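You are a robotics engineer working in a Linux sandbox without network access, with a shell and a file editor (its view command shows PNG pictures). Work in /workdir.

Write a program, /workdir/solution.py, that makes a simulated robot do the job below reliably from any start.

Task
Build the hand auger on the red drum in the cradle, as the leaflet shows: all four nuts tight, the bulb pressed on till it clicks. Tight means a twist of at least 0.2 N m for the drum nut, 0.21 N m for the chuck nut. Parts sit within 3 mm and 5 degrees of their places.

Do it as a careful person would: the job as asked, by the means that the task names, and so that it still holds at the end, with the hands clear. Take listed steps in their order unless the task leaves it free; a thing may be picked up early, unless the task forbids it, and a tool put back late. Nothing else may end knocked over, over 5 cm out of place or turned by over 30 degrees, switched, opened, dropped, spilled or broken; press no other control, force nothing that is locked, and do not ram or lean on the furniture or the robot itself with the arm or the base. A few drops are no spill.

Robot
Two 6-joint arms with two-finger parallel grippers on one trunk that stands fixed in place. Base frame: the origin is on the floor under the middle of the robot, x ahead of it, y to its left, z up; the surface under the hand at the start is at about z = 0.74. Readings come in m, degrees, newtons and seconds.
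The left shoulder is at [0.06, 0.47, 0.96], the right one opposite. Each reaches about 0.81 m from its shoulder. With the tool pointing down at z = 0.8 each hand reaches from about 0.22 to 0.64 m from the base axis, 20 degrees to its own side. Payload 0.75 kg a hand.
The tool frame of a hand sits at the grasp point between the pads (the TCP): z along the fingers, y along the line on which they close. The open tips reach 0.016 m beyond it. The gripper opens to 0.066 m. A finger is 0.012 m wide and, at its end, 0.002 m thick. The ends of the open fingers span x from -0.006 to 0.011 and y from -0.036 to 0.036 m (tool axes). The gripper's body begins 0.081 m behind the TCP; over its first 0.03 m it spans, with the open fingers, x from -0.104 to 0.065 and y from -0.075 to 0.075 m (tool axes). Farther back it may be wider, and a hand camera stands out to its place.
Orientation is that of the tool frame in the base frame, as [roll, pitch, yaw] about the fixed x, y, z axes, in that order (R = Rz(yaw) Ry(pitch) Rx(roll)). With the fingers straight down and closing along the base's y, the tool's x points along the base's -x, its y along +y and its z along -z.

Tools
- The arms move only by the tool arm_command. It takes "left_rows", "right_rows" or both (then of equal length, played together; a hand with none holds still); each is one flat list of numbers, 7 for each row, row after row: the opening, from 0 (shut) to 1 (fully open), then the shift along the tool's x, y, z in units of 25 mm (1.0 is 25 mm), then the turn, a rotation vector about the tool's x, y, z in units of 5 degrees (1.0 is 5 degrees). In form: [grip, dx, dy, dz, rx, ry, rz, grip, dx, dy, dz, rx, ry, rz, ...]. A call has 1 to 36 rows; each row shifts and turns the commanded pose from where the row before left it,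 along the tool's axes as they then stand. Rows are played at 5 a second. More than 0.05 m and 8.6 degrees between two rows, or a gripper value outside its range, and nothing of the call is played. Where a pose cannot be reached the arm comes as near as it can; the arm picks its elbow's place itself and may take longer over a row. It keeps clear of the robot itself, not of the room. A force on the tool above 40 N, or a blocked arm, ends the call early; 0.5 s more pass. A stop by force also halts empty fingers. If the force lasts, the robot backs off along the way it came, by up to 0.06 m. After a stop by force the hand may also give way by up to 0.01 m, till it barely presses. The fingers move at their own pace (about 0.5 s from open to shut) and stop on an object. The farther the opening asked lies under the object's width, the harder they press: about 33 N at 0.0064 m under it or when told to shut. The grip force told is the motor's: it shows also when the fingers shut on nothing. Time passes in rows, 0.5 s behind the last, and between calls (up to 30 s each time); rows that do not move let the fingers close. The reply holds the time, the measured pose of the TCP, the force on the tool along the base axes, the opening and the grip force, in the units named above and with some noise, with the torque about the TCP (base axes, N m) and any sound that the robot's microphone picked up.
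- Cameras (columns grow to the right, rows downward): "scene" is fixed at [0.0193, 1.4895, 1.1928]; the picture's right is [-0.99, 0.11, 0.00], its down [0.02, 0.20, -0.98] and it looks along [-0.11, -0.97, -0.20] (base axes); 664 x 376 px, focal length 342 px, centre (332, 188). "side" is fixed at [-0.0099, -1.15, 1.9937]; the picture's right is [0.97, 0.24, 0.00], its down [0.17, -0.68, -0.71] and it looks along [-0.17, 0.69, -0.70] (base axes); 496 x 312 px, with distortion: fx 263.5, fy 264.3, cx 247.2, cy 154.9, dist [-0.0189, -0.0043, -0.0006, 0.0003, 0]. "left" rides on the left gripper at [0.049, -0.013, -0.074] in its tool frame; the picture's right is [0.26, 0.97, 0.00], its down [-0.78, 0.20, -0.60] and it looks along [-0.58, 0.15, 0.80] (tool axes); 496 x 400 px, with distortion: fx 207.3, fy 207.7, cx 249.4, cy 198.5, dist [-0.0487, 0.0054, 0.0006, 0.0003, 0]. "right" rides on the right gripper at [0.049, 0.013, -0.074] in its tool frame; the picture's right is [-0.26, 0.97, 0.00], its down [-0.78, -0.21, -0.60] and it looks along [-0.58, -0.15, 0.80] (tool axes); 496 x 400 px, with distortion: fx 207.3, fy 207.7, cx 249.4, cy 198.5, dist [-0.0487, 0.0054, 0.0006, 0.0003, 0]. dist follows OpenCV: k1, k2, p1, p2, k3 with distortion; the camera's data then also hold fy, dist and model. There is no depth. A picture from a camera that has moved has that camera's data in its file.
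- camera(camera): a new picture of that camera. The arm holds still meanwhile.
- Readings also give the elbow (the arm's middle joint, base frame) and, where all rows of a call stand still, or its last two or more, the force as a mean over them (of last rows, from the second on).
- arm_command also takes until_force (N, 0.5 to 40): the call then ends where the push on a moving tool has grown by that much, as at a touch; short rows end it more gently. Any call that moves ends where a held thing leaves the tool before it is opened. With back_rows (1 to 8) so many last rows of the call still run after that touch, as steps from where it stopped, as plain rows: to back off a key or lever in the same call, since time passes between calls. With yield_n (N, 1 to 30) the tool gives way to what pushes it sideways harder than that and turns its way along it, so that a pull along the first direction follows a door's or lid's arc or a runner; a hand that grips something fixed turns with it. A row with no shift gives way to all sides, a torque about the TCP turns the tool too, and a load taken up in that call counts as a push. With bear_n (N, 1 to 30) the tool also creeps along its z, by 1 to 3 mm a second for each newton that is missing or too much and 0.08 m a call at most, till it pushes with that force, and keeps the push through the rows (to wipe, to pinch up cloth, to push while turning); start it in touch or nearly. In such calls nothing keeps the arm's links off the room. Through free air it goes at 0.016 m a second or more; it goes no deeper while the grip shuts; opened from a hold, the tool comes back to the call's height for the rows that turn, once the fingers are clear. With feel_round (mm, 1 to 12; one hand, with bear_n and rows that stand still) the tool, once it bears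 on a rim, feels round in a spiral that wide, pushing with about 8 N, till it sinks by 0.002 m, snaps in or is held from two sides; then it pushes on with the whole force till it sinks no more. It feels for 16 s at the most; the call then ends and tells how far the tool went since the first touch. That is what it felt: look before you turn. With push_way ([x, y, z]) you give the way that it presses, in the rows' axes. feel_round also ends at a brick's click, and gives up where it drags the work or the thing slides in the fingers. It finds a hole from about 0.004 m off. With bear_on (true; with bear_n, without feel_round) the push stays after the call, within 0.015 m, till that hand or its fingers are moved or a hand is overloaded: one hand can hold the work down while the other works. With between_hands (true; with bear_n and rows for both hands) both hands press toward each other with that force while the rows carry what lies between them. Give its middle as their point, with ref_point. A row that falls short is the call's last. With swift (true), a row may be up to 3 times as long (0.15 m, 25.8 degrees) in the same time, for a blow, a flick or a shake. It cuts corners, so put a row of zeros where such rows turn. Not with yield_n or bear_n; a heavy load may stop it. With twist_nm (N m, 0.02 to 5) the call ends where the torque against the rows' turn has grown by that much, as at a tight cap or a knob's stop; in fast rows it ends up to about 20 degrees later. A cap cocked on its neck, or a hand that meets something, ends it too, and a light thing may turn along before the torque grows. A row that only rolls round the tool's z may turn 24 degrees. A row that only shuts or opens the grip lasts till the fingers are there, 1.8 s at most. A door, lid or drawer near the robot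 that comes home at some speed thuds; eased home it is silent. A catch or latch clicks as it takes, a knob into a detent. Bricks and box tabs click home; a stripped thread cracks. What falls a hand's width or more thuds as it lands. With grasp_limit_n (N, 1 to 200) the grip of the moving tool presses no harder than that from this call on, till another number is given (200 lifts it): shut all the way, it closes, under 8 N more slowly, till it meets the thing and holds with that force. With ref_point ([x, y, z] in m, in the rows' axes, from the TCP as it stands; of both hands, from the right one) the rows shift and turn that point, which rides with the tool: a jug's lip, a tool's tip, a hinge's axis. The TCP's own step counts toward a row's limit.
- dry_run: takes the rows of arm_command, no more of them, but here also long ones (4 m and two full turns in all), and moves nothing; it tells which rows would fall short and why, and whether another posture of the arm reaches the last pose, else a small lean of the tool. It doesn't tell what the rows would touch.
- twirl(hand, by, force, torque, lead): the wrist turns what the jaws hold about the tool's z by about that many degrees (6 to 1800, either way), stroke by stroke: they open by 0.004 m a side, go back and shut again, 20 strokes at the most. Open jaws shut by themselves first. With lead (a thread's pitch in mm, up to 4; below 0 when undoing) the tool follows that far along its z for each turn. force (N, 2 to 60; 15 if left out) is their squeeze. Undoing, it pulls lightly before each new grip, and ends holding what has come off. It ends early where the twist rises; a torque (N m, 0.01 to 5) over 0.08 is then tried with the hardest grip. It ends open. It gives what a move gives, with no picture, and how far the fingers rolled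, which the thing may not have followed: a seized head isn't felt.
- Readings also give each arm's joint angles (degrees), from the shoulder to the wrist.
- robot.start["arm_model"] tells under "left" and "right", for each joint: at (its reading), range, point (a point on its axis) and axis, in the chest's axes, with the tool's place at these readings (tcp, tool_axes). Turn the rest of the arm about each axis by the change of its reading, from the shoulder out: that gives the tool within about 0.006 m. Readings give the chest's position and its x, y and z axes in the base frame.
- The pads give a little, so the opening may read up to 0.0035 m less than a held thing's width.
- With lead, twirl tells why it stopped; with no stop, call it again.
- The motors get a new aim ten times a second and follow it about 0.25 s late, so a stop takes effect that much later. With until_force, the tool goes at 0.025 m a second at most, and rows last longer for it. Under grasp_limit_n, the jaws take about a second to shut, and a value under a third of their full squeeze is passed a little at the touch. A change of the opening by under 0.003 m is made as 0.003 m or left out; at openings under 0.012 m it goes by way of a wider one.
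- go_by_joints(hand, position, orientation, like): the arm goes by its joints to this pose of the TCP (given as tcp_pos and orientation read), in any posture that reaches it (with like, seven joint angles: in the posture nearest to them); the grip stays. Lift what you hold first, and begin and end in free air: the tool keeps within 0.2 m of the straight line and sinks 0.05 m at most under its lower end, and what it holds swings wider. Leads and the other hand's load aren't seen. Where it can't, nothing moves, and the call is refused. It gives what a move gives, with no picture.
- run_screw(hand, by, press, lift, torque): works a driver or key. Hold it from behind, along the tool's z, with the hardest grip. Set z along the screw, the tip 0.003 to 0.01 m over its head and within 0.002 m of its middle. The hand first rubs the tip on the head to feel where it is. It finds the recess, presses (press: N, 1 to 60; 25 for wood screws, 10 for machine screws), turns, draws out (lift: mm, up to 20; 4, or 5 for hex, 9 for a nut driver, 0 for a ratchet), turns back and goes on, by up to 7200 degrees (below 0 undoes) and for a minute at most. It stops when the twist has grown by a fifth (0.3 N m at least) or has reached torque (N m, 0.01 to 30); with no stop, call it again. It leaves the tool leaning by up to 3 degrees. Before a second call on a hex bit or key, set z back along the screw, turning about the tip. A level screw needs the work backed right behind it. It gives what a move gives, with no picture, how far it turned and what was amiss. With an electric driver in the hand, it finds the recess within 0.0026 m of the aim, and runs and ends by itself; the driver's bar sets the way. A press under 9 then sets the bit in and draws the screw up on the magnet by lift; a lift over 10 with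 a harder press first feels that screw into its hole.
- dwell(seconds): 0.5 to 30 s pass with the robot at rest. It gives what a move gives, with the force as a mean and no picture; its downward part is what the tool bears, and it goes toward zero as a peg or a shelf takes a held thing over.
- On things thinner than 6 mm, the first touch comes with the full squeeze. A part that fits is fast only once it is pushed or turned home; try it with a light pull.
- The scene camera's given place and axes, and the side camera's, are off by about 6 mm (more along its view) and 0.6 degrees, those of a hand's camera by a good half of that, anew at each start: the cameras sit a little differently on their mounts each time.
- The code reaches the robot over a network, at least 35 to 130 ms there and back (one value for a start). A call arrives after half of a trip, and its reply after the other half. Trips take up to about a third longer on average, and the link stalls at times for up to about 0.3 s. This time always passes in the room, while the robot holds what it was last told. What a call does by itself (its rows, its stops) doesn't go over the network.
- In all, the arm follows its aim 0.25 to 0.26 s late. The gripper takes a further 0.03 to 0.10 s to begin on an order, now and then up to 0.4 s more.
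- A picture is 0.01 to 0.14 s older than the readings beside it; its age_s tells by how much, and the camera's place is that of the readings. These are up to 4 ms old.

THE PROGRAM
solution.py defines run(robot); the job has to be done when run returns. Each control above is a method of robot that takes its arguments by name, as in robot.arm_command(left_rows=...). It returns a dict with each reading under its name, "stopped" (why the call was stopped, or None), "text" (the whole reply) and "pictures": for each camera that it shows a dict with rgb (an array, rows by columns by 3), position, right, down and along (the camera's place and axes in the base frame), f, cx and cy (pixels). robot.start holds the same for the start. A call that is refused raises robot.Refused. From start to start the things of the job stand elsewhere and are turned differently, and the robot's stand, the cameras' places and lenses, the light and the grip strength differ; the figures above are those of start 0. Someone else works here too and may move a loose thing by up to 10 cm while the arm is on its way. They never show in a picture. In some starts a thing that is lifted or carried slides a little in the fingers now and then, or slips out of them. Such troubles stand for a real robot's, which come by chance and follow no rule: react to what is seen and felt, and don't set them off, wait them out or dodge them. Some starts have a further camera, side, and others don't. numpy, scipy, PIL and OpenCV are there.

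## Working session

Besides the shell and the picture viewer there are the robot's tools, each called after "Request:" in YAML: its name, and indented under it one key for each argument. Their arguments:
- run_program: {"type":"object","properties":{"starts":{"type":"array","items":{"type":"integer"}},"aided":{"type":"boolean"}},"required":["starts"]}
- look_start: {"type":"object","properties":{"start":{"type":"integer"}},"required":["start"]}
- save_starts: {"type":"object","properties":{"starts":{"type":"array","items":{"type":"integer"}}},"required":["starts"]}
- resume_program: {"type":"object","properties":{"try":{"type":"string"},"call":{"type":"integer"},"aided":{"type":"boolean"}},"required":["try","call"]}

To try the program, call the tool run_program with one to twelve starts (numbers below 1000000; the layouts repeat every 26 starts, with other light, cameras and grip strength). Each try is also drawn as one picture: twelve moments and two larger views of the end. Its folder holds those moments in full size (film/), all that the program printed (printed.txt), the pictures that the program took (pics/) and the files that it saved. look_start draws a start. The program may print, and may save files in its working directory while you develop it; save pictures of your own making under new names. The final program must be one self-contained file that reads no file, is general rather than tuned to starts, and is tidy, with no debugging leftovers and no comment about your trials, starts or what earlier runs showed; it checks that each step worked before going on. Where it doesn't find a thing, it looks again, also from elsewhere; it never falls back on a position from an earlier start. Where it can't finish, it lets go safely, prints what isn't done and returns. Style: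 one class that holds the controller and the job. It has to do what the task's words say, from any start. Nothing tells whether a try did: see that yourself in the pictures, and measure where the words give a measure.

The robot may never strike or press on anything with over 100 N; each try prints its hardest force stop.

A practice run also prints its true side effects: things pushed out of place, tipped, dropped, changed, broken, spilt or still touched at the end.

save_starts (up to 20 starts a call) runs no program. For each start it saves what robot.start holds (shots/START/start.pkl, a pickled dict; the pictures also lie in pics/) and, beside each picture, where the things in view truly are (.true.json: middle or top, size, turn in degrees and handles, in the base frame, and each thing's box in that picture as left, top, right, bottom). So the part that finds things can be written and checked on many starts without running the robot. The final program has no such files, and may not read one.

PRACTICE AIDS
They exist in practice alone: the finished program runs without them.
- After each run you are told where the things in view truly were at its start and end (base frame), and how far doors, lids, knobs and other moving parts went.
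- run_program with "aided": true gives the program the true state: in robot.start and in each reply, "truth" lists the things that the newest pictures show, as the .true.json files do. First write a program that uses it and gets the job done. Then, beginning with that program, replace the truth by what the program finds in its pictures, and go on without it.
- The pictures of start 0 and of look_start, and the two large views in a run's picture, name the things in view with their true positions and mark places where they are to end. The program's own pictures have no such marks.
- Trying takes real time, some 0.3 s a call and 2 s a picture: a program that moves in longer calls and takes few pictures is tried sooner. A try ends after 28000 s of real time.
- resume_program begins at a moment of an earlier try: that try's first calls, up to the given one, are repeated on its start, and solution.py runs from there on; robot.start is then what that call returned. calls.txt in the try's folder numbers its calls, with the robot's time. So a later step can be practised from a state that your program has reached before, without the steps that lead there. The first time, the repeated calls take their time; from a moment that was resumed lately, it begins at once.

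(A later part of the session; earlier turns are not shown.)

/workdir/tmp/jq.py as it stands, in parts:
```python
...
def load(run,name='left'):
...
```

```bash
cd /workdir; cat dev/e2.py dev/e3.py dev/e6.py dev/e8.py; cut -c1-230 runs/026_start0/out.txt | tail -22; python3 - <<'E'
import pickle,glob,numpy as np
for f in sorted(glob.glob('/workdir/runs/*/log.pkl')):
    L=pickle.load(open(f,'rb')); g=[max(l['r'].get('left_grip_force',0),l['r'].get('right_grip_force',0)) for l in L]
    if g and 'start0' not in f: print(f,max(g))
E
grep -E "drum nut|collet|chuck|bulb|ring|pistol" tmp/all.txt | awk '{ if ($(NF-2)!=0 || $(NF-1)!=0.74) print }'
```

```text
def begin(robot): return Dev(robot)
def main(j):
    j.seed(); L,R=j.arms
    j.park(R); j.gauge_camera(L); j.gauge_arm(L); j.say(L.offsets[:6],L.offsets[6:9]*1000,L.offsets[9:],j.drum.place[:3,3]*1000,heading(j.drum.place[:3,0]),len(j.sightings),np.sqrt(np.mean(j.fitted.fun[25:]**2)))
    j.park(L); j.gauge_camera(R); j.gauge_arm(R); j.say(R.offsets[:6],R.offsets[6:9]*1000,R.offsets[9:],j.drum.place[:3,3]*1000,heading(j.drum.place[:3,0]),len(j.sightings),np.sqrt(np.mean(j.fitted.fun[25:]**2)))
    j.park(R); j.mark('gauged')
    for arm in j.arms:
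        for t in j.things:
            near=min(j.arms,key=lambda a:np.linalg.norm((a.shoulder-t.place[:3,3])[:2]))
            if near is not arm or t.kind is DRUM: continue
            h=t.kind.posts[:,4].max(); j.robot.tag=t.kind.name
            spot={COIL.name:[-.03,0,.12],COVER.name:[0,0,.11],GRIP.name:[-.01,0,.07]}.get(t.kind.name,[-.005,0,.02])
            for swing,tilt in ((0,10),(30,40),(-30,40),(0,55)) if t.kind is not NUT else ((0,20),(0,55)):
                c=t.place[:3,3]+UP*h*(.35 if t.kind is COIL else .5)+(t.place[:3,0]*.045 if t.kind is GRIP else 0)
                tool=j.vantage(arm,c,swing,tilt,0,np.array(spot))
                if tool is None: j.say('no vantage',t.kind.name,swing,tilt); continue
                j.travel(arm,tool); j.look(arm)
        j.park(arm)
def begin(robot):
    return Dev.resume(robot,'/workdir/runs/015_start0/state_gauged.pkl')
def main(j):
    L,R=j.arms; D=j.drum.place[:3,3]
    j.travel(L,pose([.36,.3,1.05],attitude(0,10))); reseed(j,L)
    t=j.thing(COIL); h=.175; seat=D-UP*.0165; tilt=25
    az=min(range(-90,60,5),key=lambda a:stance(j,L,[t.place[:3,3]+UP*z for z in (h,h+.04)],a,tilt,0,.03,[t]))
    az2=min(range(-90,60,5),key=lambda a:stance(j,L,[seat+UP*z for z in (h,h+.05)],a,tilt,0,.03,[t])); j.say(az,az2)
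    j.travel(L,j.vantage(L,t.place[:3,3]+UP*.06,0,20,0,np.array([-.03,0,.12]))); r=j.refine(t,[j.look(L)],(.006,.006,.002),.001); j.say(t.place[:3,3],r.score)
    take(j,L,t,h,az,tilt,0,.05)
    def goal():
        W=j.tool(L)@t.grasp; rel=heading(W[:3,0])+az2-heading(j.tool(L)[:3,2]); return pose(seat,turn('z',rel))@inverse(t.grasp)
    G=goal(); j.travel(L,pose(UP*.045)@G,.02); regauge(j,L); G=goal(); foot=t.grasp[:3,3]
    j.line(L,pose(UP*.024)@G,.008); j.say('settled',j.settle(L,pose(UP*.024)@G,foot)*1000); regauge(j,L); j.mark('coil_hover')
    a=j.lower(L,pose(-UP*.004)@G,foot); j.say('above',a*1000-4); regauge(j,L)
    j.set_grip(L,.03); L.held=None; t.place=pose(seat); j.line(L,j.tool(L)@pose([0,0,-.05])); j.look(L); j.say(j.tru('cable coil')); j.mark('coil')
def begin(robot):
    return Dev.resume(robot,'/workdir/runs/016_start0/state_coil.pkl')
CABLE=kind('cable',[lathe([(0,58),(2.6,58),(2.6,196),(0,196)])],[(0,0,3,0,196)])
def main(j):
    L,R=j.arms; D=j.drum.place[:3,3]; j.sense(j.robot.start); j.reckon(L); j.reckon(R); j.thing(COIL).place[2,3]=.784
    c=Bag(kind=CABLE,place=j.thing(COIL).place.copy())
    V=[observe(j,L,D+UP*.08,s,40,.09) for s in (25,-30)]+[observe(j,R,D+UP*.07,0,45,.09)]
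    r=j.refine(c,V,(.003,.003,.002),.001); j.say('cable',(c.place[:3,3]-D)*1000,r.scores,r.error*1000,j.tru('cable coil')); j.thing(COIL).place=c.place
    j.travel(L,pose([.36,.3,1.05],attitude(0,10))); reseed(j,L)
    t=j.thing(COVER); h=.097; tilt=45
    V=[]
    for s,ti in ((0,15),(25,35)):
        T=j.vantage(L,t.place[:3,3]+UP*.03,s,ti,0,np.array([-.03,0,.13])); j.travel(L,T); V.append(j.look(L))
        r=j.refine(t,V,(.006,.006,.002),3); j.say(t.place[:3,3],heading(t.place[:3,0]),r.scores,j.tru('drum cover'))
    best=None
    for az in range(-90,60,3):
        c1=stance(j,L,[t.place[:3,3]+UP*z for z in (h,h+.04)],az,tilt,0,.045,[t])
        az2=wrap(az+heading(j.drum.place[:3,0])-heading(t.place[:3,0])+35,120)-35
        c2=stance(j,L,[D+UP*z for z in (h,h+.19)],az2,tilt,0,.03,[t,j.thing(COIL)])
        if best is None or c1+c2<best[0]: best=c1+c2,az,az2
    j.say(best); _,az,az2=best
    take(j,L,t,h,az,tilt,0,.045)
    def goal(at):
        rel=wrap(heading((j.hand_at(D,az2,tilt)@t.grasp)[:3,0])-heading(j.drum.place[:3,0]),360); rel=round(rel/120)*120
        return pose(at,j.drum.place[:3,:3]@turn('z',rel))@inverse(t.grasp)
    at=np.r_[c.place[:2,3],D[2]]; foot=t.grasp[:3,3]; neck=carry(t.grasp,UP*.06)
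    j.travel(L,pose(UP*.195)@goal(at),.025); regauge(j,L); j.look(R); j.mark('cover_high')
    j.line(L,pose(UP*.14)@goal(at),.01); j.say('settled',j.settle(L,pose(UP*.135)@goal(at),neck,along=.003)); j.look(R)
    a=j.lower(L,pose(UP*.04)@goal(at),neck); j.say('left',a); regauge(j,L); j.look(R); j.mark('cover_low')
def begin(robot):
    return Dev.resume(robot,'/workdir/runs/028_start0/state_nut_held.pkl')
def main(j):
    L,R=j.arms; D=j.drum.place[:3,3]; j.sense(j.robot.start); j.reckon(L); j.reckon(R)
    t=L.held; L.held=None; j.set_grip(L,.066); t.place[:3,3]=.311,-.078,.74
    S0=carry(j.drum.place,polar(.082,0,.0193)); tilt=45
    spot(j,L,t,((0,25),))
    j.hand_at=tip_at
    az=min(range(-120,0,4),key=lambda az: stance(j,L,[t.place[:3,3]+UP*z for z in (.0085,.04)],az,tilt,0,.04,[t])); j.say('az',az)
    take(j,L,t,.0085,az,tilt,0,.04,back=UP*.03); del j.hand_at
    j.mark('nut_held')
    S=S0; az=-74
    def goal(az,z): 
        return pose(S+UP*z,turn('z',az+heading((attitude(0,tilt)@t.grasp[:3,:3])[:,0])))@inverse(t.grasp)
    j.travel(L,goal(az,.025),.025); regauge(j,L); foot=t.grasp[:3,3]
    j.line(L,goal(az,.008),.008); S,f=local(j,L,S0); show(f,'w0'); j.say('settled',j.settle(L,goal(az,.003),foot,across=.0004)); where(j,L,S); status(j,L,S)
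    j.S=S
    j.mark('nut_above')
    for z in (-.001,-.005,-.009,-.013):
        j.follow(L,[j.joints(L,goal(az,z))],rest=2,free=False); where(j,L,S); status(j,L,S)
    j.mark('on')
[114 194s 12]   miss [ -0.6  -1.4 -87.6] [-0.2  0.   0. ] F [0.4, 0.4, -0.1] open 0.024 
[115 195s 16]   miss [ -0.5  -1.5 -74.4] [-0.   0.2  0.1] F [3.9, -3.7, 4.7] open 0.024 
[116 197s 19]   miss [ -1.1  -1.3 -60.2] [-0.2  0.1 -0.5] F [3.6, -1.7, 3.2] open 0.024 
[117 198s 23]   miss [ -0.3  -1.3 -46.7] [0.  0.1 0.2] F [3.2, -1.9, 4.2] open 0.024 
[118 200s 29]   miss [ -0.2  -1.5 -30.7] [ 0.   0.2 -0.1] F [-2.2, 4.8, 0.3] open 0.024 
[119 202s 34]   miss [ -0.9  -0.4 -18.9] [0.1 0.1 0.1] F [2.9, -2.0, 4.4] open 0.024 
[120 203s 38]   miss [-1.  -0.2 -0.5] [0.2 0.  0.1] F [4.6, -1.6, 3.9] open 0.024 
[120 203s 38] foot [-2.365 -1.172 35.515] lean [-0.037  0.163] yaw -0.1 [4.6, -1.6, 3.9] 0.024 []
[121 203s 40] witness [-0.482  0.097 -1.697] [-0.12   0.032  0.027] err [0.645 0.617 0.532] [0.328 0.358 0.317] cam [ 0.493 -0.224  0.758] [ 0.112 -0.091  0.025] [0.94 0.82 0.4 ]
[121 203s 40] MARK c35
[126 208s 54] foot [-0.783 -0.557 25.631] lean [ 0.555 -0.522] yaw -0.03 [-0.4, -0.3, 0.2] 0.024 []
[127 208s 55] witness [ 0.103 -0.396  0.245] [ 0.152  0.015 -0.066] err [0.608 0.581 0.569] [0.321 0.365 0.331] cam [ 0.665 -0.268  0.277] [0.138 0.096 0.005] [0.94 0.85 0.54]
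[132 214s 67] foot [-0.458  0.619 20.466] lean [ 0.353 -0.539] yaw 0.21 [1.6, -0.6, -1.1] 0.024 []
[132 214s 67] MARK c23
[133 215s 70]   miss [ -0.1  -0.2 -16.6] [ 0.2 -0.1 -0. ] F [1.7, -2.1, 3.7] open 0.024 
[134 217s 74]   miss [-0.4  0.1 -9.6] [0.1 0.  0.2] F [3.0, -2.4, 3.3] open 0.024 
[135 219s 77]   miss [-0.6  0.5 -3.3] [ 0.1  0.2 -0.1] F [2.8, -4.0, 6.2] open 0.024 
[135 219s 77] foot [ 0.64  -0.458  0.283] lean [-0.239  0.128] yaw 0.14 [2.8, -4.0, 6.2] 0.024 []
[136 219s 78] witness [-0.246  0.344  0.274] [-0.163  0.24  -0.453] err [0.582 0.611 0.589] [0.313 0.344 0.344] cam [ 0.8   -0.116  0.349] [ 0.257 -0.02   0.077] [0.69 0.85 0.  ]
[136 219s 78] [([0.537, 0.1, 0.866], -90.0, 0, [0.802, 0.93])]
[136 219s 78] MARK c0
[136 219s 78] end
    drum nut [0.353, -0.201, 0.757] [0.025, 0.025, 0.015] -98.0 4 0.748 {}
    drum nut [0.333, -0.176, 0.749] [0.025, 0.025, 0.015] -163.0 15 0.738 {}
    auger bulb [0.384, 0.022, 0.772] [0.024, 0.024, 0.047] 163.0 0 0.749 {}
    chuck nut [0.312, -0.055, 0.767] [0.032, 0.032, 0.036] 33.0 0 0.749 {}
    cable collet [0.438, -0.256, 0.748] [0.016, 0.016, 0.014] 177.0 90 0.738 {}
    drum nut [0.421, -0.199, 0.756] [0.025, 0.025, 0.015] 7.0 0 0.749 {}
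    drum nut [0.299, -0.044, 0.756] [0.025, 0.025, 0.015] 102.0 0 0.749 {}
    cable collet [0.299, -0.381, 0.748] [0.016, 0.016, 0.014] -72.0 90 0.738 {}
    drum nut [0.468, -0.025, 0.752] [0.025, 0.025, 0.015] -11.0 77 0.736 {}
    chuck nut [0.311, -0.077, 0.767] [0.032, 0.032, 0.036] 76.0 0 0.749 {}
    drum nut [0.464, -0.152, 0.756] [0.025, 0.025, 0.015] -167.0 0 0.749 {}
    drum nut [0.394, 0.055, 0.756] [0.025, 0.025, 0.015] 43.0 0 0.749 {}
    drum nut [0.419, -0.148, 0.756] [0.025, 0.025, 0.015] 64.0 0 0.749 {}
    cable collet [0.431, -0.26, 0.756] [0.016, 0.016, 0.014] 2.0 0 0.749 {}
    drum nut [0.359, -0.227, 0.756] [0.025, 0.025, 0.015] 77.0 0 0.749 {}
    chuck nut [0.549, -0.24, 0.756] [0.032, 0.032, 0.036] 94.0 90 0.738 {}Traceback (most recent call last):
  File "<stdin>", line 3, in <module>
KeyError: 'r'
```

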